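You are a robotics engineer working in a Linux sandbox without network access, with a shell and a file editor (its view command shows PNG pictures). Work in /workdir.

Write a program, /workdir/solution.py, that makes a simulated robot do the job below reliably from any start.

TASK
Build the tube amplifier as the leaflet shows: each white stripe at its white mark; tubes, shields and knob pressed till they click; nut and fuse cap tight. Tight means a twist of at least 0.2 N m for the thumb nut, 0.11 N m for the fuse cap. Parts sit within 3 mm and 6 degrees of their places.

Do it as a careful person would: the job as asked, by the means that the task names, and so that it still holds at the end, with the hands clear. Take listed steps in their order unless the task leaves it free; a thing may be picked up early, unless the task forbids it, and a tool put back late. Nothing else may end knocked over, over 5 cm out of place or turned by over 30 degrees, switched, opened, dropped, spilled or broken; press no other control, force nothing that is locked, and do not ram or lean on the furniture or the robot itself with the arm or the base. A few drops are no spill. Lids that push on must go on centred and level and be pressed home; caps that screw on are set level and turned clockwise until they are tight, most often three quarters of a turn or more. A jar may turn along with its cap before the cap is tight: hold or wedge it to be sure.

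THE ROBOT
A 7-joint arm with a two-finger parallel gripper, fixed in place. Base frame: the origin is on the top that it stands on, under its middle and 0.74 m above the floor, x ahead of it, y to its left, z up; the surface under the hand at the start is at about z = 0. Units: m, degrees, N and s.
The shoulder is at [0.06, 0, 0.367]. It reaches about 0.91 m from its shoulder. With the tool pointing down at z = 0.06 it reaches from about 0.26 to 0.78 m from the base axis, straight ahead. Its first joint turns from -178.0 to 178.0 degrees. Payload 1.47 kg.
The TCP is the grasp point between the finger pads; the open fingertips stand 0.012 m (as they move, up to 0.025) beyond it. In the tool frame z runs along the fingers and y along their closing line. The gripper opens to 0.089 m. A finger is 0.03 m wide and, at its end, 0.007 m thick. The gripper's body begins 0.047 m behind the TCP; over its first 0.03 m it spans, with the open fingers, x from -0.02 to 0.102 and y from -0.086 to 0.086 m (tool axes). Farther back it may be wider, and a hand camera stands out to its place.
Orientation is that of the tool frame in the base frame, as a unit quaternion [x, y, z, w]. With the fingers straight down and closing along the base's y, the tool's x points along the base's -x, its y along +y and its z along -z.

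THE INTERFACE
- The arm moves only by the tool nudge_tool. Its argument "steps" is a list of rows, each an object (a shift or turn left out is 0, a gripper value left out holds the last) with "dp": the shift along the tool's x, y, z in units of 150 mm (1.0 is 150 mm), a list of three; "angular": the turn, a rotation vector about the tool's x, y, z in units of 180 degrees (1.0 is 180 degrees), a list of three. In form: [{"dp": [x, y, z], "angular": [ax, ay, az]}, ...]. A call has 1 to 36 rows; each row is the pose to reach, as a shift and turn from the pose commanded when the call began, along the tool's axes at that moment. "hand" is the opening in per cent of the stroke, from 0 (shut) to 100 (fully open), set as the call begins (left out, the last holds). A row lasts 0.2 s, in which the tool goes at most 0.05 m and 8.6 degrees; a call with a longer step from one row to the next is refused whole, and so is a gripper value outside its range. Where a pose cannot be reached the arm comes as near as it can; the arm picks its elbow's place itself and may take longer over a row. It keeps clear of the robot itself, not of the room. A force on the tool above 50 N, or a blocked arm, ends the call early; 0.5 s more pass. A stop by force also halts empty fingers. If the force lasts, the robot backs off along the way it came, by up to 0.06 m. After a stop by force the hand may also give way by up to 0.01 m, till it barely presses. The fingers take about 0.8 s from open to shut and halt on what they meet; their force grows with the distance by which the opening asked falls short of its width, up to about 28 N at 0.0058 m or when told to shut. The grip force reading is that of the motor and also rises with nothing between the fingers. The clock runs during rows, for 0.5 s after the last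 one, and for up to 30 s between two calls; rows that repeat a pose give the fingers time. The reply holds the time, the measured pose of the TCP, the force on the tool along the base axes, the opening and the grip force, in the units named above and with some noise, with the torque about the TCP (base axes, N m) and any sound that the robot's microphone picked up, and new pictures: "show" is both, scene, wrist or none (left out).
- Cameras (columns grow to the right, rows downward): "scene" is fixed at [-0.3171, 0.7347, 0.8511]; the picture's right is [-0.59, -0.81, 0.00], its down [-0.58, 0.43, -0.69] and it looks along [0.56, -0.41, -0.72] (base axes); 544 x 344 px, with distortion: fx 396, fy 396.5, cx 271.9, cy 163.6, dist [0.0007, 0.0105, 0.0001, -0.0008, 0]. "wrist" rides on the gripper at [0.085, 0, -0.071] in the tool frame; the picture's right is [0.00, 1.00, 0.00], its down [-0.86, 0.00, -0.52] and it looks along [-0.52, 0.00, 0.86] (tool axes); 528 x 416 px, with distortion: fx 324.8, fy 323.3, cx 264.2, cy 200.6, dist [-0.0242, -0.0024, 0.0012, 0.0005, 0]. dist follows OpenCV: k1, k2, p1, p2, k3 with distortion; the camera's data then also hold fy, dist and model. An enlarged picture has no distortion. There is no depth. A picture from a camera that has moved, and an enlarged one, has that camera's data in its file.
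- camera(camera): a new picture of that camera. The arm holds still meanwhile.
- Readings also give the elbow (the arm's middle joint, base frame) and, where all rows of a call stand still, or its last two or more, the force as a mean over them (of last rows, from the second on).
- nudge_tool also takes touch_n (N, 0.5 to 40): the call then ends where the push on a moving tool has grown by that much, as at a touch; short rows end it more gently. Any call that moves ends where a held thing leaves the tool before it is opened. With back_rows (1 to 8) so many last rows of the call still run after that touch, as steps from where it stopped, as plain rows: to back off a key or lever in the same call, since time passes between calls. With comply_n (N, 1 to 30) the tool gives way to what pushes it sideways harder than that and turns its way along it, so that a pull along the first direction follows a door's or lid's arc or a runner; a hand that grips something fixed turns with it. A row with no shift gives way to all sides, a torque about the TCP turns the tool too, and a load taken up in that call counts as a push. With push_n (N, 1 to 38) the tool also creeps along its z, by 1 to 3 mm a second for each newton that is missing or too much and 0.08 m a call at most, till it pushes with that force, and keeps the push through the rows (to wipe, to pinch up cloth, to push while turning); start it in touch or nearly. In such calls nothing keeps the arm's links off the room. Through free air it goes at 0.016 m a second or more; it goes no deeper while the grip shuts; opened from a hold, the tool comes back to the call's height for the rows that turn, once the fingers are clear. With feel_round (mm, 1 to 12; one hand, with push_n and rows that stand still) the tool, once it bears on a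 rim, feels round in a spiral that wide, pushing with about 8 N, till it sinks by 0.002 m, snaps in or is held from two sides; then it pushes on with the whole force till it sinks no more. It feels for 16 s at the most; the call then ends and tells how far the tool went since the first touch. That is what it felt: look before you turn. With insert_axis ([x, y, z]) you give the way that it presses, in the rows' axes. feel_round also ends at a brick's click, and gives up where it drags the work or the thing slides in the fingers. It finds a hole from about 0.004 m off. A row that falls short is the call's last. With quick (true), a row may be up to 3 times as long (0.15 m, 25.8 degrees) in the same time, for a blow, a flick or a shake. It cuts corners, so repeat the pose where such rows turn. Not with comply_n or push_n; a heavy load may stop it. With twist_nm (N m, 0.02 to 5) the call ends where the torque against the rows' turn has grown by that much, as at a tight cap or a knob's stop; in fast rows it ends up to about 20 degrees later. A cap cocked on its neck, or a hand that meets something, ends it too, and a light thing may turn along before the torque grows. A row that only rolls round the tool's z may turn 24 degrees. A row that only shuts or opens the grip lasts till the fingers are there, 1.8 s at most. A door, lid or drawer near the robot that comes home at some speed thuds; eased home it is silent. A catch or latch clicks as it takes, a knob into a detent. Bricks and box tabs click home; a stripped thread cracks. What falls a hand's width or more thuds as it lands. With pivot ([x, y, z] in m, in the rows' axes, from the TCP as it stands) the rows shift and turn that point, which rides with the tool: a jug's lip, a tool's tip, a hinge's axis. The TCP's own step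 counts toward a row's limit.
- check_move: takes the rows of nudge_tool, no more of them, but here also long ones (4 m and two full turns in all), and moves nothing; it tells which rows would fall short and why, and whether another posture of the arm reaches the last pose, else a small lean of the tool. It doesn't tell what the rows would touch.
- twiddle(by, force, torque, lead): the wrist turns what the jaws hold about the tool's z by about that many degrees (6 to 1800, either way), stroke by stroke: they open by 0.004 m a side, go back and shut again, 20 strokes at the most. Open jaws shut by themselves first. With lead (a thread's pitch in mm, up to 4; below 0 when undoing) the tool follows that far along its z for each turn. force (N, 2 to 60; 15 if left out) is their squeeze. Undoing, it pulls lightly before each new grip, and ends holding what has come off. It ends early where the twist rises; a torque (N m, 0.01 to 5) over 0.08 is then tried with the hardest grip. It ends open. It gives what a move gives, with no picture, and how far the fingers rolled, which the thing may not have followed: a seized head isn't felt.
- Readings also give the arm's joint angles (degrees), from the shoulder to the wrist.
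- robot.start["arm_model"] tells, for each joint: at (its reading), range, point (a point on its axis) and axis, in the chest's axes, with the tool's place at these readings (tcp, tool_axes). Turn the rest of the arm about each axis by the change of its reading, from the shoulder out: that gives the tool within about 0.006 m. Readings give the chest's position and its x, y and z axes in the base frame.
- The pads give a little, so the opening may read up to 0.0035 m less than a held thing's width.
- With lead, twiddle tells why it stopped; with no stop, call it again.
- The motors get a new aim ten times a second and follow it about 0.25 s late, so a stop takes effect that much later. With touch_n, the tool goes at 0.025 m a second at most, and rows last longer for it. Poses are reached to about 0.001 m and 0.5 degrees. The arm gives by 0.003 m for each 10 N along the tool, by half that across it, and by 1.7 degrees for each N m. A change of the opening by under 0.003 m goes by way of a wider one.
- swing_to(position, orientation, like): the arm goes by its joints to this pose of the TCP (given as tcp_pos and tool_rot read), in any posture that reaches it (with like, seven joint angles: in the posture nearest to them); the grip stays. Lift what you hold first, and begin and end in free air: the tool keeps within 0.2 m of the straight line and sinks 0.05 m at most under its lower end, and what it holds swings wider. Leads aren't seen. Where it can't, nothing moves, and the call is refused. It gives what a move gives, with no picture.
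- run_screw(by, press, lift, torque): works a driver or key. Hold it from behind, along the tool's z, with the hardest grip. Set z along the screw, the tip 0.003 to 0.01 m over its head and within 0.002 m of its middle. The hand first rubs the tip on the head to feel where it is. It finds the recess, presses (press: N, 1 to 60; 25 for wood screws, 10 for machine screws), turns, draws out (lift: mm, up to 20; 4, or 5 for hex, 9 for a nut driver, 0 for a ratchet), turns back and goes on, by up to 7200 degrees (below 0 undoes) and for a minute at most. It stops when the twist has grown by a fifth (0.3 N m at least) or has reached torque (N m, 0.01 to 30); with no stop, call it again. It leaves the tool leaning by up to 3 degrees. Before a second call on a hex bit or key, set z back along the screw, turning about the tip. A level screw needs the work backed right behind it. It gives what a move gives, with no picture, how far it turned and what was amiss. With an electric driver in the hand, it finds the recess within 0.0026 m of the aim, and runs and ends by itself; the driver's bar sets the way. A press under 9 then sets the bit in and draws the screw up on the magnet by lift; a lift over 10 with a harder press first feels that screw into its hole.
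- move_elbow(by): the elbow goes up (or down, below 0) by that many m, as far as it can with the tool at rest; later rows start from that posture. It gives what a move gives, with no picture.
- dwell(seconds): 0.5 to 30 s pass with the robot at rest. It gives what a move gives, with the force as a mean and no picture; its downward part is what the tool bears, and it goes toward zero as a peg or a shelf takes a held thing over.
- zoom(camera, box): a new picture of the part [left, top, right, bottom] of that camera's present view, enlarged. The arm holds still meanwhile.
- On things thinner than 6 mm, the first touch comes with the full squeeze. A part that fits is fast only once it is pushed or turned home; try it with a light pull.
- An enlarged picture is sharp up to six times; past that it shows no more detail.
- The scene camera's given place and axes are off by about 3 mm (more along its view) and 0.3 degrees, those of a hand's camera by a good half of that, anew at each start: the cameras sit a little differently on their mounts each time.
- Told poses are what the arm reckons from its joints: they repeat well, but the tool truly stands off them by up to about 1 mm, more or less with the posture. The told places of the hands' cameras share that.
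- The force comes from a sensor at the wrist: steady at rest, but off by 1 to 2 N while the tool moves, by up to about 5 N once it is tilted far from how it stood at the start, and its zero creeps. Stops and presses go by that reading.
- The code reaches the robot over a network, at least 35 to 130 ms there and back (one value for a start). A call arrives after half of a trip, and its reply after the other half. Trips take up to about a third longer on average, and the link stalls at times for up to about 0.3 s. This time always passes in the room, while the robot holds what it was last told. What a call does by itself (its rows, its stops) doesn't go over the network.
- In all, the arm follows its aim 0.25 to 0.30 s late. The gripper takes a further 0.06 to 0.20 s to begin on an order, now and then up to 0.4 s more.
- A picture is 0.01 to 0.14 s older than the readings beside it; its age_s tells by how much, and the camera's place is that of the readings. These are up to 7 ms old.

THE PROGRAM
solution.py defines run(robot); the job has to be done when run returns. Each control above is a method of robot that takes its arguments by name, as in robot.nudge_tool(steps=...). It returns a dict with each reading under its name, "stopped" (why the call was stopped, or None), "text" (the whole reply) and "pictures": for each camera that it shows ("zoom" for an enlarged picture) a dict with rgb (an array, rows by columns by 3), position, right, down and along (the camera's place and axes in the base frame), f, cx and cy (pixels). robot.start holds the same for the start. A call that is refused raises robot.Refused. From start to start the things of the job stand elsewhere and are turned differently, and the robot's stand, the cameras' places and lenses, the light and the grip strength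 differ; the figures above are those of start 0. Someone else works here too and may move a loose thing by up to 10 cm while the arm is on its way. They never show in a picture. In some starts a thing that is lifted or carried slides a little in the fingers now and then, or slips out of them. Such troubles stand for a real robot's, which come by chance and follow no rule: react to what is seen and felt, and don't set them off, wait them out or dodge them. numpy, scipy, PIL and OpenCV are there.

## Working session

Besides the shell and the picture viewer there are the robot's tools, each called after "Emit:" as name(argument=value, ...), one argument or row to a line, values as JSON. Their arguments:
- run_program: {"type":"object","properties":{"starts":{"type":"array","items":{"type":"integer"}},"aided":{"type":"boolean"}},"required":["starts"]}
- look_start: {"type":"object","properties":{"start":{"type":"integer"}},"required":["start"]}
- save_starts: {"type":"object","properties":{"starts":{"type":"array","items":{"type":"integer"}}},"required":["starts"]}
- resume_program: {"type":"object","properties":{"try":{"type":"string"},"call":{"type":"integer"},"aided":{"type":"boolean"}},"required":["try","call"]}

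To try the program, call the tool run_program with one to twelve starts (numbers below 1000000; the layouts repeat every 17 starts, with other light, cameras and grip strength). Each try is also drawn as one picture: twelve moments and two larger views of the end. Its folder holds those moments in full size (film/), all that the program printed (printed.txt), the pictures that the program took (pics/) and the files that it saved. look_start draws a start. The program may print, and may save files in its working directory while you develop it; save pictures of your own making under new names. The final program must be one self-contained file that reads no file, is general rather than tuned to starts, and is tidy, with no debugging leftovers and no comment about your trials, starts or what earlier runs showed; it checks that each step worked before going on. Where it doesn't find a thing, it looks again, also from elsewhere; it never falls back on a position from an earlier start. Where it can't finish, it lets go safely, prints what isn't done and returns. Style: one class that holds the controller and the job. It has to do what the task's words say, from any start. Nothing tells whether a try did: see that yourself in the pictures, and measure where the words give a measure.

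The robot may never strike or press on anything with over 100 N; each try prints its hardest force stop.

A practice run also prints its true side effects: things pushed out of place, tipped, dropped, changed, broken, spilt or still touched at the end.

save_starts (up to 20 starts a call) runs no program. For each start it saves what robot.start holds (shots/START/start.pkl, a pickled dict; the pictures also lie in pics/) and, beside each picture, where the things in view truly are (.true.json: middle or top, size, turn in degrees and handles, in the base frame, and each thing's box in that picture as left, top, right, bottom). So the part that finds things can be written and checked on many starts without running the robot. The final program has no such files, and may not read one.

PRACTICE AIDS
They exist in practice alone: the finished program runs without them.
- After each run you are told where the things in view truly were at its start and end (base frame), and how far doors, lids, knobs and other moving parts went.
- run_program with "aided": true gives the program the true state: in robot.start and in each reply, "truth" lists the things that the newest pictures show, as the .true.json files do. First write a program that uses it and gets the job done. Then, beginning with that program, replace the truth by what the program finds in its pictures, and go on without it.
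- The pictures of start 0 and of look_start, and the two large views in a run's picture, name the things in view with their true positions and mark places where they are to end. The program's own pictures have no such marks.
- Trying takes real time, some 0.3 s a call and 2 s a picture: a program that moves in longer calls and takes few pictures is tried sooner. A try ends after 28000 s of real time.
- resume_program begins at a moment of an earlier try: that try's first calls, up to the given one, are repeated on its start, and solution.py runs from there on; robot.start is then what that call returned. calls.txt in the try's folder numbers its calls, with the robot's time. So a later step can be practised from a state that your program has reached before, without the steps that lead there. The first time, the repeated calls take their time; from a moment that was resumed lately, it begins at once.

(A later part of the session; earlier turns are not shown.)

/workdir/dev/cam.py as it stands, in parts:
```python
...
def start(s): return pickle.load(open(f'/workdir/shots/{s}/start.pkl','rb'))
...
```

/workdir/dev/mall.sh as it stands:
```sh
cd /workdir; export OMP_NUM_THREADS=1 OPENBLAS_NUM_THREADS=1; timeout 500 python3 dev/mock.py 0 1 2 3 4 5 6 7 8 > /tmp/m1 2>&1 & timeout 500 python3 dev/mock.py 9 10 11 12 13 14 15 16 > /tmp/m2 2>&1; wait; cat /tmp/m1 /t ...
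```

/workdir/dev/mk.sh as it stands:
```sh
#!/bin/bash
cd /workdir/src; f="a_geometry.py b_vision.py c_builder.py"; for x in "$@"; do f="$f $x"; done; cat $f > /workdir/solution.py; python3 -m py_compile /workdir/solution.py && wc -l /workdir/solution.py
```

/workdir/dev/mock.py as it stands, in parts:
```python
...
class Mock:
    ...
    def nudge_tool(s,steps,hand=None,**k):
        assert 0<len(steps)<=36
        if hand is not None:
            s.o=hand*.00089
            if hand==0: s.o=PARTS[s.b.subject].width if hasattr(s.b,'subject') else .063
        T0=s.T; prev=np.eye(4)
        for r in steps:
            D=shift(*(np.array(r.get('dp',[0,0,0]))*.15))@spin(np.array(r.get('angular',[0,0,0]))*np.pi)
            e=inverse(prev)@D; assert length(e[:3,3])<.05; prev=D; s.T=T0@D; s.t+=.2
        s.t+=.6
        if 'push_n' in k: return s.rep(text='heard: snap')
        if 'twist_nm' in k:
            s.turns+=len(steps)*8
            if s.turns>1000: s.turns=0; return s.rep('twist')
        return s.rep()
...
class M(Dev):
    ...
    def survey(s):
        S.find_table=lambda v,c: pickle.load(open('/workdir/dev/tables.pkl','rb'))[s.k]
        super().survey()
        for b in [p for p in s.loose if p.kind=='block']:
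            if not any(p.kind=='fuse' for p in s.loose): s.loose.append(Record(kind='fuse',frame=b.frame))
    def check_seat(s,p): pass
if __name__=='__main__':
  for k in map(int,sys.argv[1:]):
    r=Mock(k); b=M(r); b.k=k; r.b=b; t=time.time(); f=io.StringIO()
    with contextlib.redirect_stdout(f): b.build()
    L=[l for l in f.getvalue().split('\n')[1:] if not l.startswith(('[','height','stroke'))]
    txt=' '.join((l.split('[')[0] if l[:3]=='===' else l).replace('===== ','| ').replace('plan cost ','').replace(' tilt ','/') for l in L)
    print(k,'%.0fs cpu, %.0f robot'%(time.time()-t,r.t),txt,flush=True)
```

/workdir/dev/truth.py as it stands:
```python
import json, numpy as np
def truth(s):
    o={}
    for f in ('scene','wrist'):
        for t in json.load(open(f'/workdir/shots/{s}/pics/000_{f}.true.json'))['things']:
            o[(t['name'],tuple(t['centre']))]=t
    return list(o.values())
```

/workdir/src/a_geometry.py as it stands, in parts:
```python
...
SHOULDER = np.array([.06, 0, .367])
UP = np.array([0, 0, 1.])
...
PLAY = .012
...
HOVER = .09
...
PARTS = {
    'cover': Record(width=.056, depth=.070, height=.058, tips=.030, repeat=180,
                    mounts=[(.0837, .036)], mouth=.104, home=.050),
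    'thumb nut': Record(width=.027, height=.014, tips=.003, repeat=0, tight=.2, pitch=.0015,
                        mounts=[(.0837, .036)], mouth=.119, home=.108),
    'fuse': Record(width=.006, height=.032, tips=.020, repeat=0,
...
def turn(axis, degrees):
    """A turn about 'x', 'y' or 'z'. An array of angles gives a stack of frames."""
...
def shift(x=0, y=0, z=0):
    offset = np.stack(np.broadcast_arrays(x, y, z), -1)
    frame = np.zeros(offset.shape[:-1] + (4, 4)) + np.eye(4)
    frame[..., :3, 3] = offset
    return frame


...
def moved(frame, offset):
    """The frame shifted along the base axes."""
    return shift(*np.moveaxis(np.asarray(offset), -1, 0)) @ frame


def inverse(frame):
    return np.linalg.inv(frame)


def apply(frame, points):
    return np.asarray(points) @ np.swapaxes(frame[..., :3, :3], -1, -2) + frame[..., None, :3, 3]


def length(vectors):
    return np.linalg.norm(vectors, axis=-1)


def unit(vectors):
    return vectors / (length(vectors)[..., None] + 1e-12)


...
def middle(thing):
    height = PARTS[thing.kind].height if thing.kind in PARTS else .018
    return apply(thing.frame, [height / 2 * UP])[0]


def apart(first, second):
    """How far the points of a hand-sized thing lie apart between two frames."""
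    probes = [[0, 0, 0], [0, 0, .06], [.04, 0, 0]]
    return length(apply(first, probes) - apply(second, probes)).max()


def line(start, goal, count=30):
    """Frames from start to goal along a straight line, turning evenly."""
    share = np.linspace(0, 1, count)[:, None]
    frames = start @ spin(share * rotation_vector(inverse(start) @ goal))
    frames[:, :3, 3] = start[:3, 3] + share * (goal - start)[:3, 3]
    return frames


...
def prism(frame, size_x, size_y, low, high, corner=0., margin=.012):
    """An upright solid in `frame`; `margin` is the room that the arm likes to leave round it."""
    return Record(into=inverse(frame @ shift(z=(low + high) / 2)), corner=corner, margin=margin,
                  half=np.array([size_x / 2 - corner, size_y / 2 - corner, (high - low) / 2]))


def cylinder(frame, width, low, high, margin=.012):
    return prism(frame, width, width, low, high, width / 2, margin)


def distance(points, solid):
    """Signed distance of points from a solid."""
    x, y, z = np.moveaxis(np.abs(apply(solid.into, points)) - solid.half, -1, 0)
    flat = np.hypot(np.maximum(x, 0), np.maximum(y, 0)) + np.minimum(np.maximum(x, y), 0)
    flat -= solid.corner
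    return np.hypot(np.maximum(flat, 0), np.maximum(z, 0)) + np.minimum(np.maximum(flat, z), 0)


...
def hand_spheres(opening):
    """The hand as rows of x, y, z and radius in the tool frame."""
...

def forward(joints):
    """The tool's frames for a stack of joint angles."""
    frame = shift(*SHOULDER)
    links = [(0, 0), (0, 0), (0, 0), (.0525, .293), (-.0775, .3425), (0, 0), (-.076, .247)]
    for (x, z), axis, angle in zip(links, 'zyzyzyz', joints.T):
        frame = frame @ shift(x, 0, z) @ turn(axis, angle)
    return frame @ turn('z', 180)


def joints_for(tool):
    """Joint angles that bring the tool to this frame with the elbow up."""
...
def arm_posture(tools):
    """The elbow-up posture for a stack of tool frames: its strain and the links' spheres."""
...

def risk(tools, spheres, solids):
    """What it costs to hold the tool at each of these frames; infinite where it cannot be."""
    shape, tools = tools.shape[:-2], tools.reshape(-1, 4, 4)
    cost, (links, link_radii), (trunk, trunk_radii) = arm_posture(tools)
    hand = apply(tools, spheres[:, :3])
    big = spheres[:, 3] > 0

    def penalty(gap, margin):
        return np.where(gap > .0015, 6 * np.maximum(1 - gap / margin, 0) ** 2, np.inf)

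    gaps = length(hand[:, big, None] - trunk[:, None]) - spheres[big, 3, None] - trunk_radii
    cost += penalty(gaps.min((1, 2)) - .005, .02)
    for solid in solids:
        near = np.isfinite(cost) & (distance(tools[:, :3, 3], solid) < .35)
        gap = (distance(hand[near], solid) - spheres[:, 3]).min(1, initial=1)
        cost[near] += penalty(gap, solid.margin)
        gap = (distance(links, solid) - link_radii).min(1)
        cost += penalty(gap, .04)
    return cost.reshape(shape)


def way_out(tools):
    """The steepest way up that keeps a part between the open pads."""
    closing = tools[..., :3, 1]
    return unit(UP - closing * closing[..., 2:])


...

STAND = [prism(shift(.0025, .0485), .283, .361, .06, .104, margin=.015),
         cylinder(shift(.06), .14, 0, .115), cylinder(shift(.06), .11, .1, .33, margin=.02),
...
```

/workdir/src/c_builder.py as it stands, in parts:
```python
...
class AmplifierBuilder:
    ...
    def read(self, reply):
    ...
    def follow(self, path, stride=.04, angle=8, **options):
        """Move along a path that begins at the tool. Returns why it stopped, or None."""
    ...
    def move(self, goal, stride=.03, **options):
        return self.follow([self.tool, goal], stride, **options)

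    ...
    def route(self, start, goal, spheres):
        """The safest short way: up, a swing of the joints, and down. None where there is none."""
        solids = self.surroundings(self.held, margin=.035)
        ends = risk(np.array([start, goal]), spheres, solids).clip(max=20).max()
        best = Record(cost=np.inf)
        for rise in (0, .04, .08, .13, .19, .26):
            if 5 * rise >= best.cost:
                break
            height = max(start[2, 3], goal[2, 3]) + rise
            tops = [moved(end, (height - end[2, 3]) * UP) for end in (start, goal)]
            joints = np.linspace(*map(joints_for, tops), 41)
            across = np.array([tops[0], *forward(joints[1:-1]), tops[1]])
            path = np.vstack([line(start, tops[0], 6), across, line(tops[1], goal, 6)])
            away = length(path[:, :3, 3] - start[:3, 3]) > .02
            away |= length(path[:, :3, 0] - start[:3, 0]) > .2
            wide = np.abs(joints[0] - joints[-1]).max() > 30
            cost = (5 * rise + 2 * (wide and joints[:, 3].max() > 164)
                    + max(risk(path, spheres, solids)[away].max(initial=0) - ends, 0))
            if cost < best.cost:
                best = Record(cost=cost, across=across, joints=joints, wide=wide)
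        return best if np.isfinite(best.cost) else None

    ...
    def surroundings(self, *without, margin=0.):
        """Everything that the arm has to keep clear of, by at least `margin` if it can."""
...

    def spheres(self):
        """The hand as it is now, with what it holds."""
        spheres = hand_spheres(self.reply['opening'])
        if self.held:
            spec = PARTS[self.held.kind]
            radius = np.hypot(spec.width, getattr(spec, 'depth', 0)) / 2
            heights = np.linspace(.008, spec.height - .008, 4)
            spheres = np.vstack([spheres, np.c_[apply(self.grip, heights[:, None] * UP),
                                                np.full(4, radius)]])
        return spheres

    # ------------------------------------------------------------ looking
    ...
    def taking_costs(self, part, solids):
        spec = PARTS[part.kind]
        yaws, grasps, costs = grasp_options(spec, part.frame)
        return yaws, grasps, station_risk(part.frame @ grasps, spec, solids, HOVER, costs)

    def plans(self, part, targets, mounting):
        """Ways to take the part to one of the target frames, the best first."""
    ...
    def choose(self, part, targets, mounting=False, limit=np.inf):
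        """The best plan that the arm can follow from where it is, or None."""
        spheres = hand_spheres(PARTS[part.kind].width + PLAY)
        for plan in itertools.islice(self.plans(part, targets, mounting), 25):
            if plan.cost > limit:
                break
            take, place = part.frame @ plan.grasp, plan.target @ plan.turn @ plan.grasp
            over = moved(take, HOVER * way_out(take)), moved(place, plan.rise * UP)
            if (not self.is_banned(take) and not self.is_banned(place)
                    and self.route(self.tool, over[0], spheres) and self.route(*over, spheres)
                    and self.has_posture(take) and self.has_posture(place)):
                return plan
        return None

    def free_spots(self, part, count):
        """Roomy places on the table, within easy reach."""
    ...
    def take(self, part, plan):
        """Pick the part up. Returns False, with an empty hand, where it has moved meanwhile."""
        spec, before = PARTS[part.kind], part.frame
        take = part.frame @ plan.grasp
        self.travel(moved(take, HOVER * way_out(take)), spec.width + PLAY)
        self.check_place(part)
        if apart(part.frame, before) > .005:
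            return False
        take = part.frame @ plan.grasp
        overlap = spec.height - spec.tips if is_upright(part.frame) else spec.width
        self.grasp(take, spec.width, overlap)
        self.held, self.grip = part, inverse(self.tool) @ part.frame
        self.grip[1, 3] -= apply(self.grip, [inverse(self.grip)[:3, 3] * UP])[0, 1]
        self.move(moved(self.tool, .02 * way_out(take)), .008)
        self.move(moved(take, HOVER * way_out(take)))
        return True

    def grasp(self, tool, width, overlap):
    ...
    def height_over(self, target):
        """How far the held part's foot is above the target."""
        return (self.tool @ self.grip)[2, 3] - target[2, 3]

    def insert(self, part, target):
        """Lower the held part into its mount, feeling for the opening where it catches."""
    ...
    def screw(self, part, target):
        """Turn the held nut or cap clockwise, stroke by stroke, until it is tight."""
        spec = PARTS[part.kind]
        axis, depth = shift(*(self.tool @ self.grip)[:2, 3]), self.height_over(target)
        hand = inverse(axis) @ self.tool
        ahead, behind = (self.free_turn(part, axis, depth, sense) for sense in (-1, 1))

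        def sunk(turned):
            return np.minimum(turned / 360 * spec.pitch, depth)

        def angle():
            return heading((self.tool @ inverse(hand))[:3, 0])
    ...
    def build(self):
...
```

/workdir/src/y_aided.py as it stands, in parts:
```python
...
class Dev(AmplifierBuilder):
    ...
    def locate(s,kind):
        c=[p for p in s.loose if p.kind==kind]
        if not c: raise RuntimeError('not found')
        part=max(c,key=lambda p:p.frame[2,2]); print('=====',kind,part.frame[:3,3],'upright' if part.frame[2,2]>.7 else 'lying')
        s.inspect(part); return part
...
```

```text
2 21s cpu, 885 robot slide costs [233.6 73.6 40.8 28.6 19.2 18.1] drag cost 1.1981539129350536 slide: the way is not free | cover 1.2/16 | thumb nut 6.6/8 thumb nut: it does not get tight | thumb nut 6.6/8 thumb nut: it does not get tight | thumb nut 6.6/8 thumb nut: it does not get tight fuse: not found fuse: not found fuse: not found | fuse cap None stand fuse cap 0.0/0 None stand fuse cap 0.0/0 None stand fuse cap 0.0/0 None stand fuse cap 0.0/0 None stand fuse cap 0.0/0 None stand fuse cap 0.0/0 None stand fuse cap 0.0/0 fuse cap: there is no way to bring it there | fuse cap None stand fuse cap 0.0/0 None stand fuse cap 0.0/0 None stand fuse cap 0.0/0 None stand fuse cap 0.0/0 None stand fuse cap 0.0/0 None stand fuse cap 0.0/0 None stand fuse cap 0.0/0 fuse cap: there is no way to bring it there | fuse cap None stand fuse cap 0.0/0 None stand fuse cap 0.0/0 None stand fuse cap 0.0/0 None stand fuse cap 0.0/0 None stand fuse cap 0.0/0 None stand fuse cap 0.0/0 None stand fuse cap 0.0/0 fuse cap: there is no way to bring it there knob: not found knob: not found knob: not found | tall tube stand tall tube 1.8/65 0.5/8 | tall tube stand tall tube 1.1/65 0.3/8 | short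 tube 3.4/25 short tube: the way is not free | short tube 3.0/25 | short tube 3.2/25 | shield 5.0/25 | shield 2.6/16 
3 30s cpu, 891 robot slide costs [216.7 26.6 19. 17.4 16.2 15.8] drag cost 1.267378253247707 slide: the way is not free | cover 1.0/16 | thumb nut 6.6/16 thumb nut: it does not get tight | thumb nut 6.6/16 thumb nut: it does not get tight | thumb nut 6.6/16 thumb nut: it does not get tight | fuse 2.8/25 | fuse cap 7.7/25 fuse cap: it does not get tight | fuse cap 7.7/25 fuse cap: it does not get tight | fuse cap 7.7/25 fuse cap: it does not get tight | knob None stand knob 0.0/0 None stand knob 0.0/0 None stand knob 0.0/0 None stand knob 0.0/0 None stand knob 0.0/0 None stand knob 0.0/0 None stand knob 0.0/0 knob: there is no way to bring it there | knob None stand knob 0.0/0 None stand knob 0.0/0 None stand knob 0.0/0 None stand knob 0.0/0 None stand knob 0.0/0 None stand knob 0.0/0 None stand knob 0.0/0 knob: there is no way to bring it there | knob None stand knob 0.0/0 None stand knob 0.0/0 None stand knob 0.0/0 None stand knob 0.0/0 None stand knob 0.0/0 None stand knob 0.0/0 None stand knob 0.0/0 knob: there is no way to bring it there | tall tube 0.3/8 | tall tube stand tall tube 1.0/55 0.0/0 | short tube 2.5/16 | short tube 0.6/8 | shield 3.6/16 | shield 1.2/8 
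4 9s cpu, 490 robot slide costs [25.3 27.7 27.1 22.9 21.5 19.5] drag cost 2.610803465336756 | cover 0.3/8 | thumb nut 6.0/16 thumb nut: it does not get tight | thumb nut 6.0/16 thumb nut: it does not get tight | thumb nut 6.0/16 thumb nut: it does not get tight | fuse 2.4/16 | fuse cap 5.4/25 | knob 3.1/16 | tall tube 0.3/8 | tall tube 0.0/0 | short tube 2.2/16 | short tube 0.6/8 | shield 2.4/16 | shield 1.3/8 
5 32s cpu, 455 robot slide costs [ 4.3 8.1 8.7 9.6 10.5 11.5] | cover 0.1/0 | thumb nut 8.1/25 thumb nut: it does not get tight | thumb nut 8.1/25 thumb nut: it does not get tight | thumb nut 4.5/0 thumb nut: it does not get tight fuse: not found fuse: not found fuse: not found | fuse cap 3.2/16 fuse cap: it does not get tight | fuse cap NO LOOK None stand fuse cap None fuse cap: there is no way to take it | fuse cap NO LOOK 3.2/16 fuse cap: it does not get tight | knob 1.2/8 | tall tube stand tall tube None lay tall tube None stand shield None tall tube: there is no way to take it | tall tube stand tall tube None lay tall tube None stand shield None tall tube: there is no way to take it | tall tube stand tall tube None lay tall tube None stand shield None tall tube: there is no way to take it | tall tube stand tall tube None lay tall tube None stand shield None tall tube: there is no way to take it | tall tube stand tall tube None lay tall tube None stand shield None tall tube: there is no way to take it | tall tube stand tall tube None lay tall tube None stand shield None tall tube: there is no way to take it | short tube 0.4/8 | short tube 0.2/0 | shield 1.1/8 | shield 0.6/0 
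6 10s cpu, 552 robot slide costs [16.9 18.2 16.7 15.1 15. 15. ] drag cost 1.4660795603890802 slide: the way is not free | cover 1.1/16 | thumb nut 6.6/16 thumb nut: it does not get tight | thumb nut 6.6/16 thumb nut: it does not get tight | thumb nut 6.6/16 thumb nut: it does not get tight fuse: not found fuse: not found fuse: not found | fuse cap 5.9/25 fuse cap: it does not get tight | fuse cap 5.9/25 fuse cap: it does not get tight | fuse cap 5.9/25 fuse cap: it does not get tight | knob 4.5/25 | tall tube 0.2/0 | tall tube stand tall tube 2.2/65 0.2/0 | short tube 1.9/16 | short tube 0.3/8 | shield 1.9/8 | shield 0.6/0 
7 7s cpu, 482 robot slide costs [19. 18.6 16.5 15.7 15.3 15.4] drag cost 1.104609115316962 | cover 0.3/8 thumb nut: not found thumb nut: not found thumb nut: not found | fuse 1.9/16 | fuse cap 5.5/16 fuse cap: it does not get tight | fuse cap 5.5/16 fuse cap: it does not get tight | fuse cap 5.5/16 fuse cap: it does not get tight | knob 2.8/16 | tall tube 0.3/8 | tall tube stand tall tube 2.3/65 2.6/16 | short tube 2.2/16 | short tube 1.1/16 | shield 2.5/16 | shield 1.8/8 
8 9s cpu, 517 robot slide costs [20.6 22.4 19.3 17.4 16.9 16.5] drag cost 1.7149002848521118 slide: the way is not free | cover 1.1/16 | thumb nut 6.6/16 thumb nut: it does not get tight | thumb nut 6.6/16 thumb nut: it does not get tight | thumb nut 6.6/16 thumb nut: it does not get tight fuse: not found fuse: not found fuse: not found | fuse cap 7.0/25 | knob 9.7/25 | tall tube stand tall tube 1.0/65 0.3/8 | tall tube stand tall tube 1.6/55 0.0/0 | short tube 2.3/16 | short tube stand short tube 0.8/45 0.4/8 | shield 2.5/16 | shield 1.0/8 
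9 13s cpu, 466 robot slide costs [32.3 24.6 17.4 16.5 15.6 15.6] drag cost 0.9111644109375172 slide: the way is not free | cover 0.4/8 | thumb nut 6.1/8 thumb nut: it does not get tight | thumb nut 5.8/8 thumb nut: it does not get tight | thumb nut 5.8/8 thumb nut: it does not get tight fuse: not found fuse: not found fuse: not found | fuse cap 13.0/25 fuse cap: it does not get tight | fuse cap NO LOOK None stand fuse cap None fuse cap: there is no way to take it | fuse cap NO LOOK None stand fuse cap None fuse cap: there is no way to take it knob: not found knob: not found knob: not found | tall tube 0.4/8 | tall tube stand tall tube None lay tall tube 2.3/105 stand tall tube 0.9/45 0.3/8 | short tube 2.7/25 | short tube 1.3/16 | shield 4.9/25 | shield 2.3/16 
10 8s cpu, 569 robot slide costs [ 7.3 10.7 11.1 11.7 12.6 13.6] | cover 0.2/0 | thumb nut 4.7/0 thumb nut: it does not get tight | thumb nut 4.7/0 thumb nut: it does not get tight | thumb nut 4.7/0 thumb nut: it does not get tight fuse: not found fuse: not found fuse: not found | fuse cap 4.2/16 fuse cap: it does not get tight | fuse cap 4.2/16 fuse cap: it does not get tight | fuse cap 4.2/16 fuse cap: it does not get tight | knob 1.5/8 | tall tube 0.3/8 | tall tube stand tall tube 2.9/90 0.1/0 | short tube 1.6/16 | short tube stand short tube 2.1/65 1.1/16 | shield 2.6/16 | shield 4.1/25 
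11 8s cpu, 519 robot slide costs [13.3 14.9 14.8 14.7 14.4 14.7] | cover 1.1/16 | thumb nut 6.3/16 thumb nut: it does not get tight | thumb nut 6.3/16 thumb nut: it does not get tight | thumb nut 6.3/16 thumb nut: it does not get tight fuse: not found fuse: not found fuse: not found | fuse cap 5.2/16 fuse cap: it does not get tight | fuse cap 5.2/16 fuse cap: it does not get tight | fuse cap 5.2/16 knob: not found knob: not found knob: not found | tall tube 0.1/0 | tall tube stand tall tube 1.2/65 1.4/8 | short tube 0.7/8 | short tube 0.0/0 | shield 1.1/8 | shield 0.3/0 
12 10s cpu, 623 robot slide costs [ 4.8 8.4 9. 9.8 10.7 11.6] | cover None stand cover 0.3/8 0.1/0 | thumb nut 5.6/16 thumb nut: it does not get tight | thumb nut 4.6/0 thumb nut: it does not get tight | thumb nut 4.6/0 thumb nut: it does not get tight | fuse 1.0/16 | fuse cap 3.5/16 fuse cap: it does not get tight | fuse cap 3.5/16 fuse cap: it does not get tight | fuse cap 3.5/16 fuse cap: it does not get tight | knob 2.0/16 | tall tube stand tall tube 1.9/65 0.0/0 | tall tube stand tall tube 1.6/45 0.0/0 | short tube 0.3/8 | short tube 0.0/0 | shield 0.9/8 | shield 0.9/8 
13 8s cpu, 543 robot slide costs [24.8 24.7 19.6 17.2 16.6 16.1] drag cost 1.260240807274513 slide: the way is not free | cover 1.1/16 | thumb nut 6.4/16 thumb nut: it does not get tight | thumb nut 6.4/16 thumb nut: it does not get tight | thumb nut 6.4/16 thumb nut: it does not get tight | fuse 2.9/25 | fuse cap 7.3/25 knob: not found knob: not found knob: not found | tall tube stand tall tube 2.0/78 0.3/8 | tall tube stand tall tube 8.8/78 0.1/0 | short tube 2.8/16 | short tube stand short tube 1.6/78 0.9/8 | shield 2.9/16 | shield 1.5/8 
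14 11s cpu, 558 robot slide costs [ 4.7 8.3 9.1 9.8 10.6 11.6] | cover 0.0/0 | thumb nut 5.8/16 thumb nut: it does not get tight | thumb nut 4.5/0 thumb nut: it does not get tight | thumb nut 4.5/0 thumb nut: it does not get tight fuse: not found fuse: not found fuse: not found | fuse cap 3.5/16 fuse cap: it does not get tight | fuse cap 3.5/16 fuse cap: it does not get tight | fuse cap 3.5/16 fuse cap: it does not get tight | knob 1.8/16 | tall tube 0.0/0 | tall tube stand tall tube 2.5/55 0.0/0 | short tube 0.3/8 | short tube 0.0/0 | shield 1.0/8 | shield 0.4/0 
Traceback (most recent call last):
 File "/workdir/solution.py", line 939, in build
 self.fit(kind, mount)
 ~~~~~~~~^^^^^^^^^^^^^
 File "/workdir/solution.py", line 873, in fit
 part = self.locate(kind)
 File "/workdir/solution.py", line 1006, in locate
 if not c: raise RuntimeError('not found')
 ^^^^^^^^^^^^^^^^^^^^^^^^^^^^^^^
RuntimeError: not found

During handling of the above exception, another exception occurred:

Traceback (most recent call last):
 File "/workdir/dev/mock.py", line 51, in <module>
 with contextlib.redirect_stdout(f): b.build()
 ~~~~~~~^^
 File "/workdir/solution.py", line 943, in build
 self.recover()
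 ~~~~~~~~~~~~^^
 File "/workdir/solution.py", line 1027, in recover
 c=[p for p in s.loose if p.kind==s.subject]
 ^^^^^^^^^
AttributeError: 'M' object has no attribute 'subject'
```

```bash
cd /workdir && python3 - <<'E'
p='/workdir/dev/mock.py'; s=open(p).read()
s=s.replace("s.turns+=len(steps)*8","s.turns+=len(steps)*16")
s=s.replace("if s.turns>1000:","if s.turns>700:")
s=s.replace("    def check_seat(s,p): pass\n","    def check_seat(s,p): pass\n    def locate(s,kind):\n        s.subject=kind\n        if not any(p.kind==kind for p in s.loose): s.loose.append(Record(kind=kind,frame=shift(*s.free_spots(None,1)[0])))\n        return super().locate(kind)\n")
s=s.replace("""    print(k,'%.0fs""","""    import re
    st=[l.split() for l in f.getvalue().split('\\n') if l.startswith('stroke')]
    txt=re.sub(r'slide costs \\[.*?\\]','',txt)[:420]+' strokes '+' '.join(sorted({'%d'%(int(a[1])-int(a[2])) for a in st if a[1]!='0'}))
    print(k,'%.0fs""")
open(p,'w').write(s)
E
cat > dev/t7.py <<'E'
import sys; sys.path.insert(0,'/workdir/dev')
from mock import *
np.set_printoptions(precision=2,suppress=True,linewidth=200)
k=int(sys.argv[1]); r=Mock(k); b=M(r); b.k=k; r.b=b
orig=b.route
def route(start,goal,spheres):
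    w=orig(start,goal,spheres)
    if w is None:
        solids=b.surroundings(b.held,margin=.035)
        print('ends',risk(np.array([start,goal]),spheres,solids),start[:3,3],goal[:3,3])
        for rise in (0,.13):
            h=max(start[2,3],goal[2,3])+rise; tops=[moved(e,(h-e[2,3])*UP) for e in (start,goal)]
            j=np.linspace(*map(joints_for,tops),11); print(j[[0,-1]],risk(forward(j),spheres,solids),arm_posture(forward(j))[0],risk(line(tops[1],goal,6),spheres,solids),sep='\n')
        sys.exit()
    return w
b.route=route
b.build()
E
python3 dev/t7.py 3 | tail -14
```

```text
[('cover', array([ 0.13, -0.33,  0.  ])), ('tall tube', array([ 0.66, -0.09,  0.02])), ('tall tube', array([0.41, 0.09, 0.01])), ('short tube', array([ 0.52, -0.04,  0.  ])), ('short tube', array([0.56, 0.22, 0.  ])), ('shield', array([0.3 , 0.18, 0.  ])), ('shield', array([0.47, 0.25, 0.  ])), ('thumb nut', array([ 0.41, -0.16,  0.  ])), ('fuse cap', array([ 0.23, -0.4 ,  0.  ])), ('knob', array([ 0.08, -0.39,  0.  ])), ('block', array([ 0.1 , -0.26,  0.  ]))]
slide costs [216.7  26.6  19.   17.4  16.2  15.8]
drag cost 1.267378253247707
ends [0.   0.11] [-0.01 -0.24  0.37] [ 0.22 -0.19  0.19]
[[-105.56  -58.71   -0.11  156.44    0.34   70.28  -30.71]
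 [ -50.16  -40.31   -0.06  143.1     0.21   85.2     1.77]]
[0.   0.   1.08  inf  inf  inf  inf  inf  inf  inf  inf]
[0. 0. 0. 0. 0. 0. 0. 0. 0. 0. 0.]
[ inf  inf  inf  inf 2.9  0.11]
[[-105.58  -51.72   -0.09  131.85    0.35   87.87  -30.62]
 [ -50.18  -35.8    -0.05  118.78    0.22  105.02    1.82]]
[0.   0.08 2.47  inf  inf  inf  inf  inf  inf  inf  inf]
[0. 0. 0. 0. 0. 0. 0. 0. 0. 0. 0.]
[ inf  inf  inf  inf  inf 0.11]
```

```bash
cd /workdir && sed -i 's/^        sys.exit()/        print([(i,np.linalg.inv(s.into)[:3,3],s.half) for i,s in enumerate(solids) if not np.isfinite(risk(tops[1][None],spheres,[s])[0])], tops[1], joints_for(tops[1]))\n        sys.exit()/' dev/t7.py && python3 dev/t7.py 3 | tail -5 | cut -c1-900
```

```text
[ inf  inf  inf  inf  inf 0.11]
[(3, array([-0.1 ,  0.17,  1.05]), array([0.  , 0.  , 0.95]))] [[ 0.61 -0.79 -0.09  0.22]
 [-0.78 -0.62  0.11 -0.19]
 [-0.14  0.   -0.99  0.5 ]
 [ 0.    0.    0.    1.  ]] [-50.18 -35.8   -0.05 118.78   0.22 105.02   1.82]
```

```bash
cd /workdir && python3 - <<'E'
p='/workdir/src/c_builder.py'; s=open(p).read()
old=s[s.index("        for rise in (0, .04, .08, .13, .19, .26):"):s.index("            joints = np.linspace(*map(joints_for, tops), 41)")]
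s=s.replace(old,'''        for rise, push, level in itertools.product((0, .04, .08, .13, .19), (0, .08), (1, 0)):
            effort = 5 * (rise + push) + .1 * (1 - level)
            if effort >= best.cost:
                continue
            tops = [moved(end, (rise + level * (max(start[2, 3], goal[2, 3]) - end[2, 3])) * UP
                          + push * unit((end[:3, 3] - SHOULDER) * [1, 1, 0]))
                    for end in (start, goal)]
''').replace("cost = (5 * rise + 2 *","cost = (effort + 2 *")
open(p,'w').write(s)
E
dev/mk.sh y_aided.py && bash dev/mall.sh
```

```text
1034 /workdir/solution.py
0 9s cpu, 487 robot drag cost 1.6812327699042156 | cover 0.8/0 | thumb nut 6.4/8 thumb nut: it does not get tight | thumb nut 4.8/8 thumb nut: it does not get tight | thumb nut 4.8/8 thumb nut: it does not get tight | fuse 2.2/16 | fuse cap 4.2/16 | knob 8.7/25 | tall tube 0.0/0 | tall tube stand tall tube 0.8/55 0.0/0 | short tube 0.6/8 | short tube strokes 
1 13s cpu, 501 robot | cover 0.6/8 | thumb nut 5.7/8 thumb nut: it does not get tight | thumb nut 5.7/8 thumb nut: it does not get tight | thumb nut 5.7/8 thumb nut: it does not get tight | fuse 2.7/25 | fuse cap 4.2/16 | knob 4.6/16 | tall tube stand tall tube 0.6/45 0.0/0 | tall tube stand tall tube 0.6/45 0.0/0 | short tube 0.5/8 | short tube p strokes 
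2 9s cpu, 590 robot drag cost 1.1981539129350536 | cover 0.3/8 | thumb nut 4.8/8 thumb nut: it does not get tight | thumb nut 4.8/8 thumb nut: it does not get tight | thumb nut 4.8/8 thumb nut: it does not get tight | fuse 1.9/16 | fuse cap 4.9/25 fuse cap: it does not get tight | fuse cap 4.9/25 | knob 2.0/16 | tall tube stand tall tube 1.8/65 0.3/8 | tall tu strokes 70
3 9s cpu, 481 robot drag cost 1.267378253247707 | cover 0.3/8 | thumb nut 4.8/8 thumb nut: it does not get tight | thumb nut 4.8/8 thumb nut: it does not get tight | thumb nut 4.8/8 thumb nut: it does not get tight | fuse 1.7/16 | fuse cap 4.8/16 | knob 2.2/16 | tall tube 0.1/0 | tall tube stand tall tube 1.0/55 0.0/0 | short tube 1.8/8 | short tube p strokes 
4 9s cpu, 506 robot drag cost 2.610803465336756 | cover 0.3/8 | thumb nut 6.0/16 thumb nut: it does not get tight | thumb nut 6.0/16 | fuse 2.4/16 | fuse cap 6.4/16 fuse cap: it does not get tight | fuse cap 6.4/16 fuse cap: it does not get tight | fuse cap 6.4/16 | knob 3.1/16 | tall tube 0.3/8 | tall tube 0.0/0 | short tube 2.2/16 | short tube pl strokes 110
5 50s cpu, 457 robot | cover NO LOOK 4.8/8 | thumb nut 8.1/25 thumb nut: it does not get tight | thumb nut 4.5/0 thumb nut: it does not get tight | thumb nut 4.5/0 | fuse 1.0/16 | fuse cap 3.2/16 fuse cap: it does not get tight | fuse cap 3.2/16 | knob 1.4/8 | tall tube stand tall tube None lay tall tube None stand shield None tall tube: there is no way to t strokes 195
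6 35s cpu, 488 robot drag cost 1.4660795603890802 slide: the way is not free | cover None stand cover None cover: there is no way to take it | cover None stand cover None cover: there is no way to take it | cover None stand cover None cover: there is no way to take it | thumb nut 3.9/16 thumb nut: it does not get tight | thumb nut 3.3/16 thumb nut: it does not get tight | thumb nut strokes 160
7 9s cpu, 509 robot drag cost 1.104609115316962 | cover 0.3/8 | thumb nut 8.1/25 thumb nut: it does not get tight | thumb nut 8.1/25 | fuse 1.9/16 | fuse cap 5.5/16 fuse cap: it does not get tight | fuse cap 5.5/16 | knob 3.9/16 | tall tube 0.3/8 | tall tube stand tall tube 2.3/65 2.6/16 | short tube 2.2/16 | short tube 1.1/16 | shield strokes 135
8 248s cpu, 200 robot drag cost 1.7149002848521118 slide: the way is not free | cover 1.1/16 | thumb nut 6.6/16 thumb nut: it does not get tight | thumb nut 6.6/16 | fuse NO LOOK None stand fuse None fuse: there is no way to take it | fuse NO LOOK None stand fuse None fuse: there is no way to take it | fuse NO LOOK None stand fuse None fuse: there is no way to take it | fuse strokes 
9 179s cpu, 295 robot drag cost 0.9111644109375172 | cover 0.1/0 | thumb nut None stand thumb nut None thumb nut: there is no way to take it | thumb nut None stand thumb nut None thumb nut: there is no way to take it | thumb nut None stand thumb nut None thumb nut: there is no way to take it | fuse 1.5/16 | fuse cap 4.3/16 fuse cap: it does not get tight | fuse cap NO LOOK p strokes 155
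10 9s cpu, 508 robot | cover 0.2/0 | thumb nut 4.7/0 thumb nut: it does not get tight | thumb nut 4.7/0 thumb nut: it does not get tight | thumb nut 4.7/0 thumb nut: it does not get tight | fuse 1.6/16 | fuse cap 4.2/16 | knob 1.8/8 | tall tube 0.3/8 | tall tube stand tall tube 2.9/90 0.1/0 | short tube 1.6/16 | short tube stand short tube 2.1/65 strokes 
11 21s cpu, 523 robot | cover 1.1/16 | thumb nut 6.3/16 thumb nut: it does not get tight | thumb nut 6.3/16 thumb nut: it does not get tight | thumb nut 6.3/16 | fuse NO LOOK None stand fuse None fuse: there is no way to take it | fuse 2.5/25 | fuse cap 5.2/16 fuse cap: it does not get tight | fuse cap 5.2/16 | knob 6.1/25 | tall tube 0.1/0 | tall tube strokes 135
12 12s cpu, 569 robot | cover None stand cover 0.3/8 cover: the way is not free | cover 0.1/0 | thumb nut 5.6/16 thumb nut: it does not get tight | thumb nut 4.6/0 thumb nut: it does not get tight | thumb nut 4.6/0 thumb nut: it does not get tight | fuse 1.0/16 | fuse cap 3.5/16 fuse cap: it does not get tight | fuse cap 3.5/16 | knob 2.1/16 | tall tube st strokes 195
13 245s cpu, 239 robot drag cost 1.260240807274513 slide: the way is not free | cover 1.1/16 | thumb nut 6.4/16 thumb nut: it does not get tight | thumb nut 6.4/16 | fuse NO LOOK None stand fuse None fuse: there is no way to take it | fuse NO LOOK None stand fuse None fuse: there is no way to take it | fuse NO LOOK None stand fuse None fuse: there is no way to take it | fuse c strokes 
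14 15s cpu, 513 robot | cover 0.0/0 | thumb nut 5.8/16 thumb nut: it does not get tight | thumb nut 4.5/0 thumb nut: it does not get tight | thumb nut 4.5/0 thumb nut: it does not get tight | fuse 1.0/16 | fuse cap 3.5/16 fuse cap: it does not get tight | fuse cap 3.5/16 | knob 2.0/8 | tall tube 0.0/0 | tall tube stand tall tube 2.5/55 0.0/0 | short tube strokes 195
```

```bash
cd /workdir && python3 - <<'E'
p='/workdir/src/a_geometry.py'; s=open(p).read()
old=s[s.index("def risk(tools"):s.index("def way_out")]
s=s.replace(old,'''def risk(tools, spheres, solids, most_strain=np.inf):
    """What it costs to hold the tool at each of these frames; infinite where it cannot be."""
    shape, tools = tools.shape[:-2], tools.reshape(-1, 4, 4)
    strain, (links, link_radii), (trunk, trunk_radii) = arm_posture(tools)
    hand = apply(tools, spheres[:, :3])
    big = spheres[:, 3] > 0

    def penalty(gap, margin):
        return np.where(gap > .0015, 6 * np.maximum(1 - gap / margin, 0) ** 2, np.inf)

    # The arm can turn its elbow aside for its own pole, so that only counts as strain.
    strain += 6 * np.clip(.4 - (distance(links, POLE) - link_radii).min(1) / .05, 0, None) ** 2
    gaps = length(hand[:, big, None] - trunk[:, None]) - spheres[big, 3, None] - trunk_radii
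    cost = np.minimum(strain, most_strain) + penalty(gaps.min((1, 2)) - .005, .02)
    for solid in solids:
        near = np.isfinite(cost) & (distance(tools[:, :3, 3], solid) < .35)
        gap = (distance(hand[near], solid) - spheres[:, 3]).min(1, initial=1)
        cost[near] += penalty(gap, solid.margin)
        if solid.into is not POLE.into:
            cost += penalty((distance(links, solid) - link_radii).min(1), .04)
    return cost.reshape(shape)


''')
old=s[s.index("STAND = ["):]
s=s.replace(old,'''POLE = cylinder(shift(-.095, .17), .075, .1, 2, margin=.03)
STAND = [POLE, prism(shift(.0025, .0485), .283, .361, .06, .104, margin=.015),
         cylinder(shift(.06), .14, 0, .115), cylinder(shift(.06), .11, .1, .33, margin=.02)]
''')
open(p,'w').write(s)
p='/workdir/src/c_builder.py'; s=open(p).read()
s=s.replace("ends = risk(np.array([start, goal]), spheres, solids).clip(max=20).max()","ends = risk(np.array([start, goal]), spheres, solids, 12).clip(max=20).max()")
s=s.replace("risk(path, spheres, solids)[away]","risk(path, spheres, solids, 12)[away]")
s=s.replace("axis, depth = shift(*(self.tool @ self.grip)[:2, 3]), self.height_over(target)","axis, depth = shift(*(self.tool @ self.grip)[:2, 3]), max(self.height_over(target), .001)")
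open(p,'w').write(s)
p='/workdir/dev/mock.py'; s=open(p).read()
s=s.replace("if s.turns>700:","if s.turns>500:").replace("[:420]","[:520]").replace("txt=re.sub(","txt=txt.replace('thumb ','').replace(' tube','').replace('fuse cap','cap'); txt=re.sub(r'drag cost (\\d+\\.\\d)\\d*',r'drag \\1',txt); txt=re.sub(")
open(p,'w').write(s)
E
dev/mk.sh y_aided.py && bash dev/mall.sh
```

```text
1036 /workdir/solution.py
0 17s cpu, 432 robot drag 1.6 | cover 0.8/0 | nut 6.4/8 | fuse 1.4/16 | cap 4.2/16 | knob 8.7/25 | tall 0.0/0 | tall stand tall 0.8/55 0.0/0 | short 0.6/8 | short 0.0/0 | shield 1.2/8 | shield 2.1/16 strokes 155
1 16s cpu, 456 robot | cover 0.6/8 | nut 5.5/8 | fuse 2.7/25 | cap 4.2/16 | knob 4.6/16 | tall stand tall 0.6/45 0.0/0 | tall stand tall 0.6/45 0.0/0 | short 0.5/8 | short 0.0/0 | shield 1.0/8 | shield 1.0/8 strokes 155
2 20s cpu, 473 robot drag 1.1 | cover 0.3/8 | nut 4.8/8 | fuse 1.9/16 | cap 5.1/16 | knob 2.0/16 | tall stand tall 1.9/65 0.3/8 | tall stand tall 1.1/65 0.3/8 | short 2.2/16 | short 3.5/16 | shield 3.1/16 | shield 2.5/16 strokes 135
3 18s cpu, 427 robot drag 1.3 | cover 0.3/8 | nut 4.8/8 | fuse 1.9/16 | cap 5.0/16 | knob 2.5/16 | tall 0.2/0 | tall stand tall 1.0/55 0.0/0 | short 1.9/16 | short 0.6/8 | shield 2.3/16 | shield 1.2/8 strokes 135
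4 18s cpu, 399 robot drag 2.6 | cover 0.3/8 | nut 6.0/16 | fuse 2.4/16 | cap 6.4/16 | knob 3.1/16 | tall 0.3/8 | tall 0.0/0 | short 2.2/16 | short 0.6/8 | shield 2.4/16 | shield 1.3/8 strokes 110
5 73s cpu, 348 robot | cover 0.1/0 | nut 8.1/25 | fuse 1.0/16 | cap 3.1/16 | knob 1.4/8 | tall stand tall None lay tall None stand shield None tall: there is no way to take it | tall stand tall None lay tall None stand shield None tall: there is no way to take it | tall stand tall None lay tall None stand shield None tall: there is no way to take it | tall stand tall None lay tall None stand shield None tall: there is no way to take strokes 195
6 13s cpu, 441 robot drag 1.5 | cover 0.3/8 | nut 4.9/8 | fuse 1.6/16 | cap 4.5/16 | knob 3.0/16 | tall 0.0/0 | tall stand tall 2.2/65 0.0/0 | short 1.3/16 | short 0.3/8 | shield 1.5/8 | shield 0.7/0 strokes 150
7 12s cpu, 437 robot drag 1.1 | cover 0.3/8 | nut 5.5/8 | fuse 1.9/16 | cap 5.5/16 | knob 3.9/16 | tall 0.3/8 | tall stand tall 2.3/65 0.5/8 | short 2.2/16 | short 1.1/16 | shield 2.5/16 | shield 1.8/8 strokes 135
8 12s cpu, 451 robot drag 1.7 | cover 0.3/8 | nut 4.9/8 | fuse 1.8/16 | cap None stand cap None cap: there is no way to take it | cap None stand cap None cap: there is no way to take it | cap None stand cap None cap: there is no way to take it | knob 2.5/16 | tall stand tall 1.0/65 0.1/0 | tall stand tall 1.6/55 0.0/0 | short 1.5/16 | short stand short 0.8/45 0.3/8 | shield 2.2/16 | shield 1.0/8 strokes 
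9 20s cpu, 431 robot drag 0.9 | cover 0.3/8 | nut None stand nut None nut: there is no way to take it | nut None stand nut None nut: there is no way to take it | nut None stand nut None nut: there is no way to take it | fuse 2.0/16 | cap 5.3/16 | knob 2.1/16 | tall 0.3/8 | tall stand tall 4.1/78 0.3/8 | short 2.1/16 | short 1.3/16 | shield 3.0/16 | shield 2.3/16 strokes 130
10 15s cpu, 453 robot | cover 0.2/0 | nut 4.7/0 | fuse 1.6/16 | cap 4.2/16 | knob 1.8/8 | tall 0.3/8 | tall stand tall 3.0/90 0.1/0 | short 1.6/16 | short stand short 2.1/65 1.1/16 | shield 2.5/16 | shield 2.1/16 strokes 150
11 20s cpu, 416 robot | cover 1.1/16 | nut 6.3/16 | fuse 1.8/16 | cap 5.2/16 | knob 6.1/25 | tall 0.1/0 | tall stand tall 1.2/65 0.1/0 | short 0.7/8 | short 0.0/0 | shield 1.1/8 | shield 0.3/0 strokes 130
12 25s cpu, 470 robot | cover None stand cover 0.3/8 cover: the way is not free | cover 0.1/0 | nut 5.6/16 | fuse 1.0/16 | cap 3.5/16 | knob 2.1/16 | tall stand tall 1.9/65 0.0/0 | tall stand tall 1.6/45 0.0/0 | short 0.3/8 | short 0.0/0 | shield 0.9/8 | shield 0.9/8 strokes 195
13 18s cpu, 465 robot drag 1.3 | cover 0.3/8 | nut 4.8/8 | fuse 2.0/16 | cap None stand cap None cap: there is no way to take it | cap None stand cap None cap: there is no way to take it | cap None stand cap None cap: there is no way to take it | knob 2.2/16 | tall stand tall 2.0/78 0.3/8 | tall stand tall 8.9/78 0.0/0 | short 2.1/16 | short stand short 1.6/78 0.8/8 | shield 2.4/16 | shield 1.5/8 strokes 
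14 19s cpu, 419 robot | cover 0.0/0 | nut 5.8/16 | fuse 1.0/16 | cap 3.5/16 | knob 2.0/16 | tall 0.0/0 | tall stand tall 2.5/55 0.0/0 | short 0.3/8 | short 0.0/0 | shield 1.0/8 | shield 0.4/0 strokes 195
15 17s cpu, 481 robot | cover 0.0/0 | nut 4.5/0 | fuse 0.3/8 | cap 1.5/8 | knob 0.1/0 | tall stand tall 1.3/55 3.5/16 | tall stand tall None lay tall 2.8/90 stand tall 1.0/45 0.3/8 | short 1.0/16 | short 2.7/16 | shield 1.9/8 | shield 2.9/16 strokes 325
16 18s cpu, 506 robot | cover 2.1/8 | nut 4.7/0 | fuse 0.5/8 | cap 5.1/8 | knob None stand knob 2.7/25 2.4/16 | tall stand tall 0.9/55 0.0/0 | tall stand tall None lay tall None stand shield 0.0/0 stand tall 1.0/55 0.0/0 | short 0.0/0 | short 0.0/0 | shield 0.3/0 | shield 0.3/0 strokes 115
```

```bash
cd /workdir && cat > dev/t8.py <<'E'
import sys; sys.path.insert(0,'/workdir/dev')
from mock import *
np.set_printoptions(precision=3,suppress=True,linewidth=200)
k=int(sys.argv[1]); r=Mock(k); b=M(r); b.k=k; r.b=b
with contextlib.redirect_stdout(io.StringIO()): b.survey()
for p in b.loose:
    if p.kind not in PARTS: continue
    c=b.taking_costs(p,b.surroundings(p))[2]; c0=b.taking_costs(p,b.surroundings(*b.loose))[2]
    print(p.kind,middle(p),p.frame[:3,2],'r %.2f'%length((middle(p)-SHOULDER)[:2]),'cost %.1f alone %.1f'%(c.min(),c0.min()))
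E
python3 dev/t8.py 5
```

```text
cover [ 0.142 -0.408  0.029] [0. 0. 1.] r 0.42 cost 0.1 alone 0.1
tall tube [0.74  0.167 0.017] [0.934 0.358 0.   ] r 0.70 cost inf alone 2.3
tall tube [0.332 0.144 0.017] [-0.616 -0.788  0.   ] r 0.31 cost 1.8 alone 1.8
short tube [0.592 0.077 0.041] [0. 0. 1.] r 0.54 cost 0.0 alone 0.0
short tube [0.403 0.285 0.036] [0. 0. 1.] r 0.45 cost 0.0 alone 0.0
shield [0.719 0.204 0.039] [0. 0. 1.] r 0.69 cost 0.1 alone 0.1
shield [0.641 0.263 0.039] [0. 0. 1.] r 0.64 cost 0.0 alone 0.0
thumb nut [0.219 0.007 0.007] [0. 0. 1.] r 0.16 cost 3.3 alone 3.3
fuse cap [ 0.159 -0.246  0.013] [0. 0. 1.] r 0.27 cost 0.3 alone 0.3
knob [ 0.263 -0.343  0.009] [0. 0. 1.] r 0.40 cost 0.0 alone 0.0
```

```bash
cd /workdir && cat >> dev/t8.py <<'E'
p=[p for p in b.loose if p.kind=='shield'][0]
spots=b.free_spots(p,5); print(spots)
for plan in itertools.islice(b.plans(p,[shift(*s) for s in spots],False),3):
    take,place=p.frame@plan.grasp,plan.target@plan.turn@plan.grasp
    over=moved(take,HOVER*way_out(take)),moved(place,plan.rise*UP); sp=hand_spheres(.051)
    print(plan.cost,bool(b.route(b.tool,over[0],sp)),bool(b.route(*over,sp)),joints_for(over[0]),apart(forward(joints_for(over[0])[None])[0],over[0]))
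    j=np.linspace(joints_for(over[0]),joints_for(over[1]),9); print(j[[0,-1]],risk(forward(j),sp,b.surroundings(margin=.035),12))
E
python3 dev/t8.py 5 | tail -10
```

```text
[array([0.333, 0.428, 0.   ]), array([0.249, 0.343, 0.   ]), array([ 0.283, -0.483,  0.   ]), array([0.435, 0.439, 0.   ]), array([0.526, 0.349, 0.   ])]
0.13011144276802852 True True [17.139 55.767  0.11  60.041 -0.101 64.192 19.245] 2.9504581591051765e-16
[[ 17.139  55.767   0.11   60.041  -0.101  64.192  19.245]
 [ 36.793  32.651   0.046 100.231  -0.034  47.117 -93.145]] [0.118 0.    0.    0.    0.    0.    0.    0.    0.   ]
0.13011144276802852 True True [17.139 55.767  0.11  60.041 -0.101 64.192 19.245] 2.9504581591051765e-16
[[  17.139   55.767    0.11    60.041   -0.101   64.192   19.245]
 [  36.793   32.651    0.046  100.231   -0.034   47.117 -133.145]] [0.118 0.    0.    0.    0.    0.    0.    0.    0.   ]
0.13011144276802852 True True [ 17.139  55.767   0.11   60.041  -0.101  64.192 -10.755] 5.900916318210353e-16
[[ 17.139  55.767   0.11   60.041  -0.101  64.192 -10.755]
 [ 36.793  32.651   0.046 100.231  -0.034  47.117 -93.145]] [0.118 0.    0.    0.    0.    0.    0.    0.    0.   ]
```

```bash
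cd /workdir && python3 - <<'E'
p='/workdir/src/c_builder.py'; s=open(p).read()
s=s.replace('''        ends = risk(np.array([start, goal]), spheres, solids, 12).clip(max=20).max()
''','''        for _ in range(5):
            ends = risk(np.array([start, goal]), spheres, solids, 12).max()
            if np.isfinite(ends):
                break
            spheres = spheres - [0, 0, 0, .005]
        ends = min(ends, 40)
''')
s=s.replace('''    def spheres(self):
        """The hand as it is now, with what it holds."""
        spheres = hand_spheres(self.reply['opening'])
        if self.held:
            spec = PARTS[self.held.kind]
            radius = np.hypot(spec.width, getattr(spec, 'depth', 0)) / 2
            heights = np.linspace(.008, spec.height - .008, 4)
            spheres = np.vstack([spheres, np.c_[apply(self.grip, heights[:, None] * UP),
                                                np.full(4, radius)]])
        return spheres
''','''    def spheres(self):
        """The hand as it is now, with what it holds."""
        if self.held:
            return laden_spheres(PARTS[self.held.kind], self.grip)
        return hand_spheres(self.reply['opening'])
''')
s=s.replace('''        spheres = hand_spheres(PARTS[part.kind].width + PLAY)
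        for plan in''','''        spec = PARTS[part.kind]
        for plan in''').replace('''                    and self.route(self.tool, over[0], spheres) and self.route(*over, spheres)
''','''                    and self.route(self.tool, over[0], hand_spheres(spec.width + PLAY))
                    and self.route(*over, laden_spheres(spec, inverse(plan.grasp)))
''')
s=s.replace('''        self.move(moved(self.tool, .02 * way_out(take)), .008)
        self.move(moved(take, HOVER * way_out(take)))
        return True
''','''        low = moved(self.tool, .02 * way_out(take))
        sideways = np.array([0, .015, .03])[:, None, None] * turn('z', np.arange(0, 360, 45))[:, :3, 0]
        sideways = sideways.reshape(-1, 3)
        lifts = moved(low, sideways[:, None] + np.linspace(0, HOVER - .02, 6)[:, None] * way_out(take))
        costs = risk(lifts, self.spheres(), self.surroundings(part), 12).clip(max=50).sum(1)
        lift = lifts[np.argmin(costs + 1000 * length(sideways))]
        self.follow([self.tool, low, lift[0]], .008)
        self.move(lift[-1])
        return True
''')
open(p,'w').write(s)
p='/workdir/src/a_geometry.py'; s=open(p).read()
s=s.replace('''def forward(joints):''','''def laden_spheres(spec, grip):
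    """The hand with a part in it; `grip` is the part's frame in the tool frame."""
    if hasattr(spec, 'depth'):
        rim = [(x * spec.width / 2, y * spec.depth / 2) for x in (-1, 0, 1) for y in (-1, 0, 1)]
    else:
        rim = spec.width / 2 * turn('z', np.arange(0, 360, 45))[:, :2, 0]
    points = [(x, y, z) for x, y in rim for z in np.linspace(0, spec.height, 4)]
    return np.vstack([hand_spheres(spec.width), np.c_[apply(grip, points), np.zeros(len(points))]])


def forward(joints):''').replace("big = spheres[:, 3] > 0\n\n    def pen","big = (spheres[:, 3] > 0) | (spheres[:, 2] > .025)\n\n    def pen")
open(p,'w').write(s)
E
dev/mk.sh y_aided.py; python3 dev/t7.py 5 | tail -18 | cut -c1-400
```

```text
1053 /workdir/solution.py
===== tall tube [0.69 0.15 0.02] lying
plan stand tall tube None
plan lay tall tube None
ends [2.71 0.  ] [0.72 0.2  0.16] [ 0.31 -0.45  0.16]
[[ 17.14  55.77   0.11  60.04  -0.1   64.19  19.25]
 [-61.12  22.48   0.03 116.71  -0.01  40.81 -61.09]]
[2.71 0.   0.12  inf  inf  inf  inf  inf  inf 7.82 0.  ]
[0.12 0.   0.   0.   0.   0.   0.   0.   0.   0.   0.  ]
[0. 0. 0. 0. 0. 0.]
[[ 17.14  52.54   0.14  44.41  -0.11  83.06  19.24]
 [-61.12  11.12   0.03 109.08  -0.01  59.8  -61.09]]
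[2.04 0.96 0.28  inf  inf  inf  inf  inf  inf 3.85 0.  ]
[2.04 0.96 0.28 0.01 0.   0.   0.   0.   0.   0.   0.  ]
[0. 0. 0. 0. 0. 0.]
[] [[ 1.   -0.    0.    0.31]
 [-0.   -1.   -0.   -0.45]
 [ 0.    0.   -1.    0.29]
 [ 0.    0.    0.    1.  ]] [-61.12  11.12   0.03 109.08  -0.01  59.8  -61.09]
```

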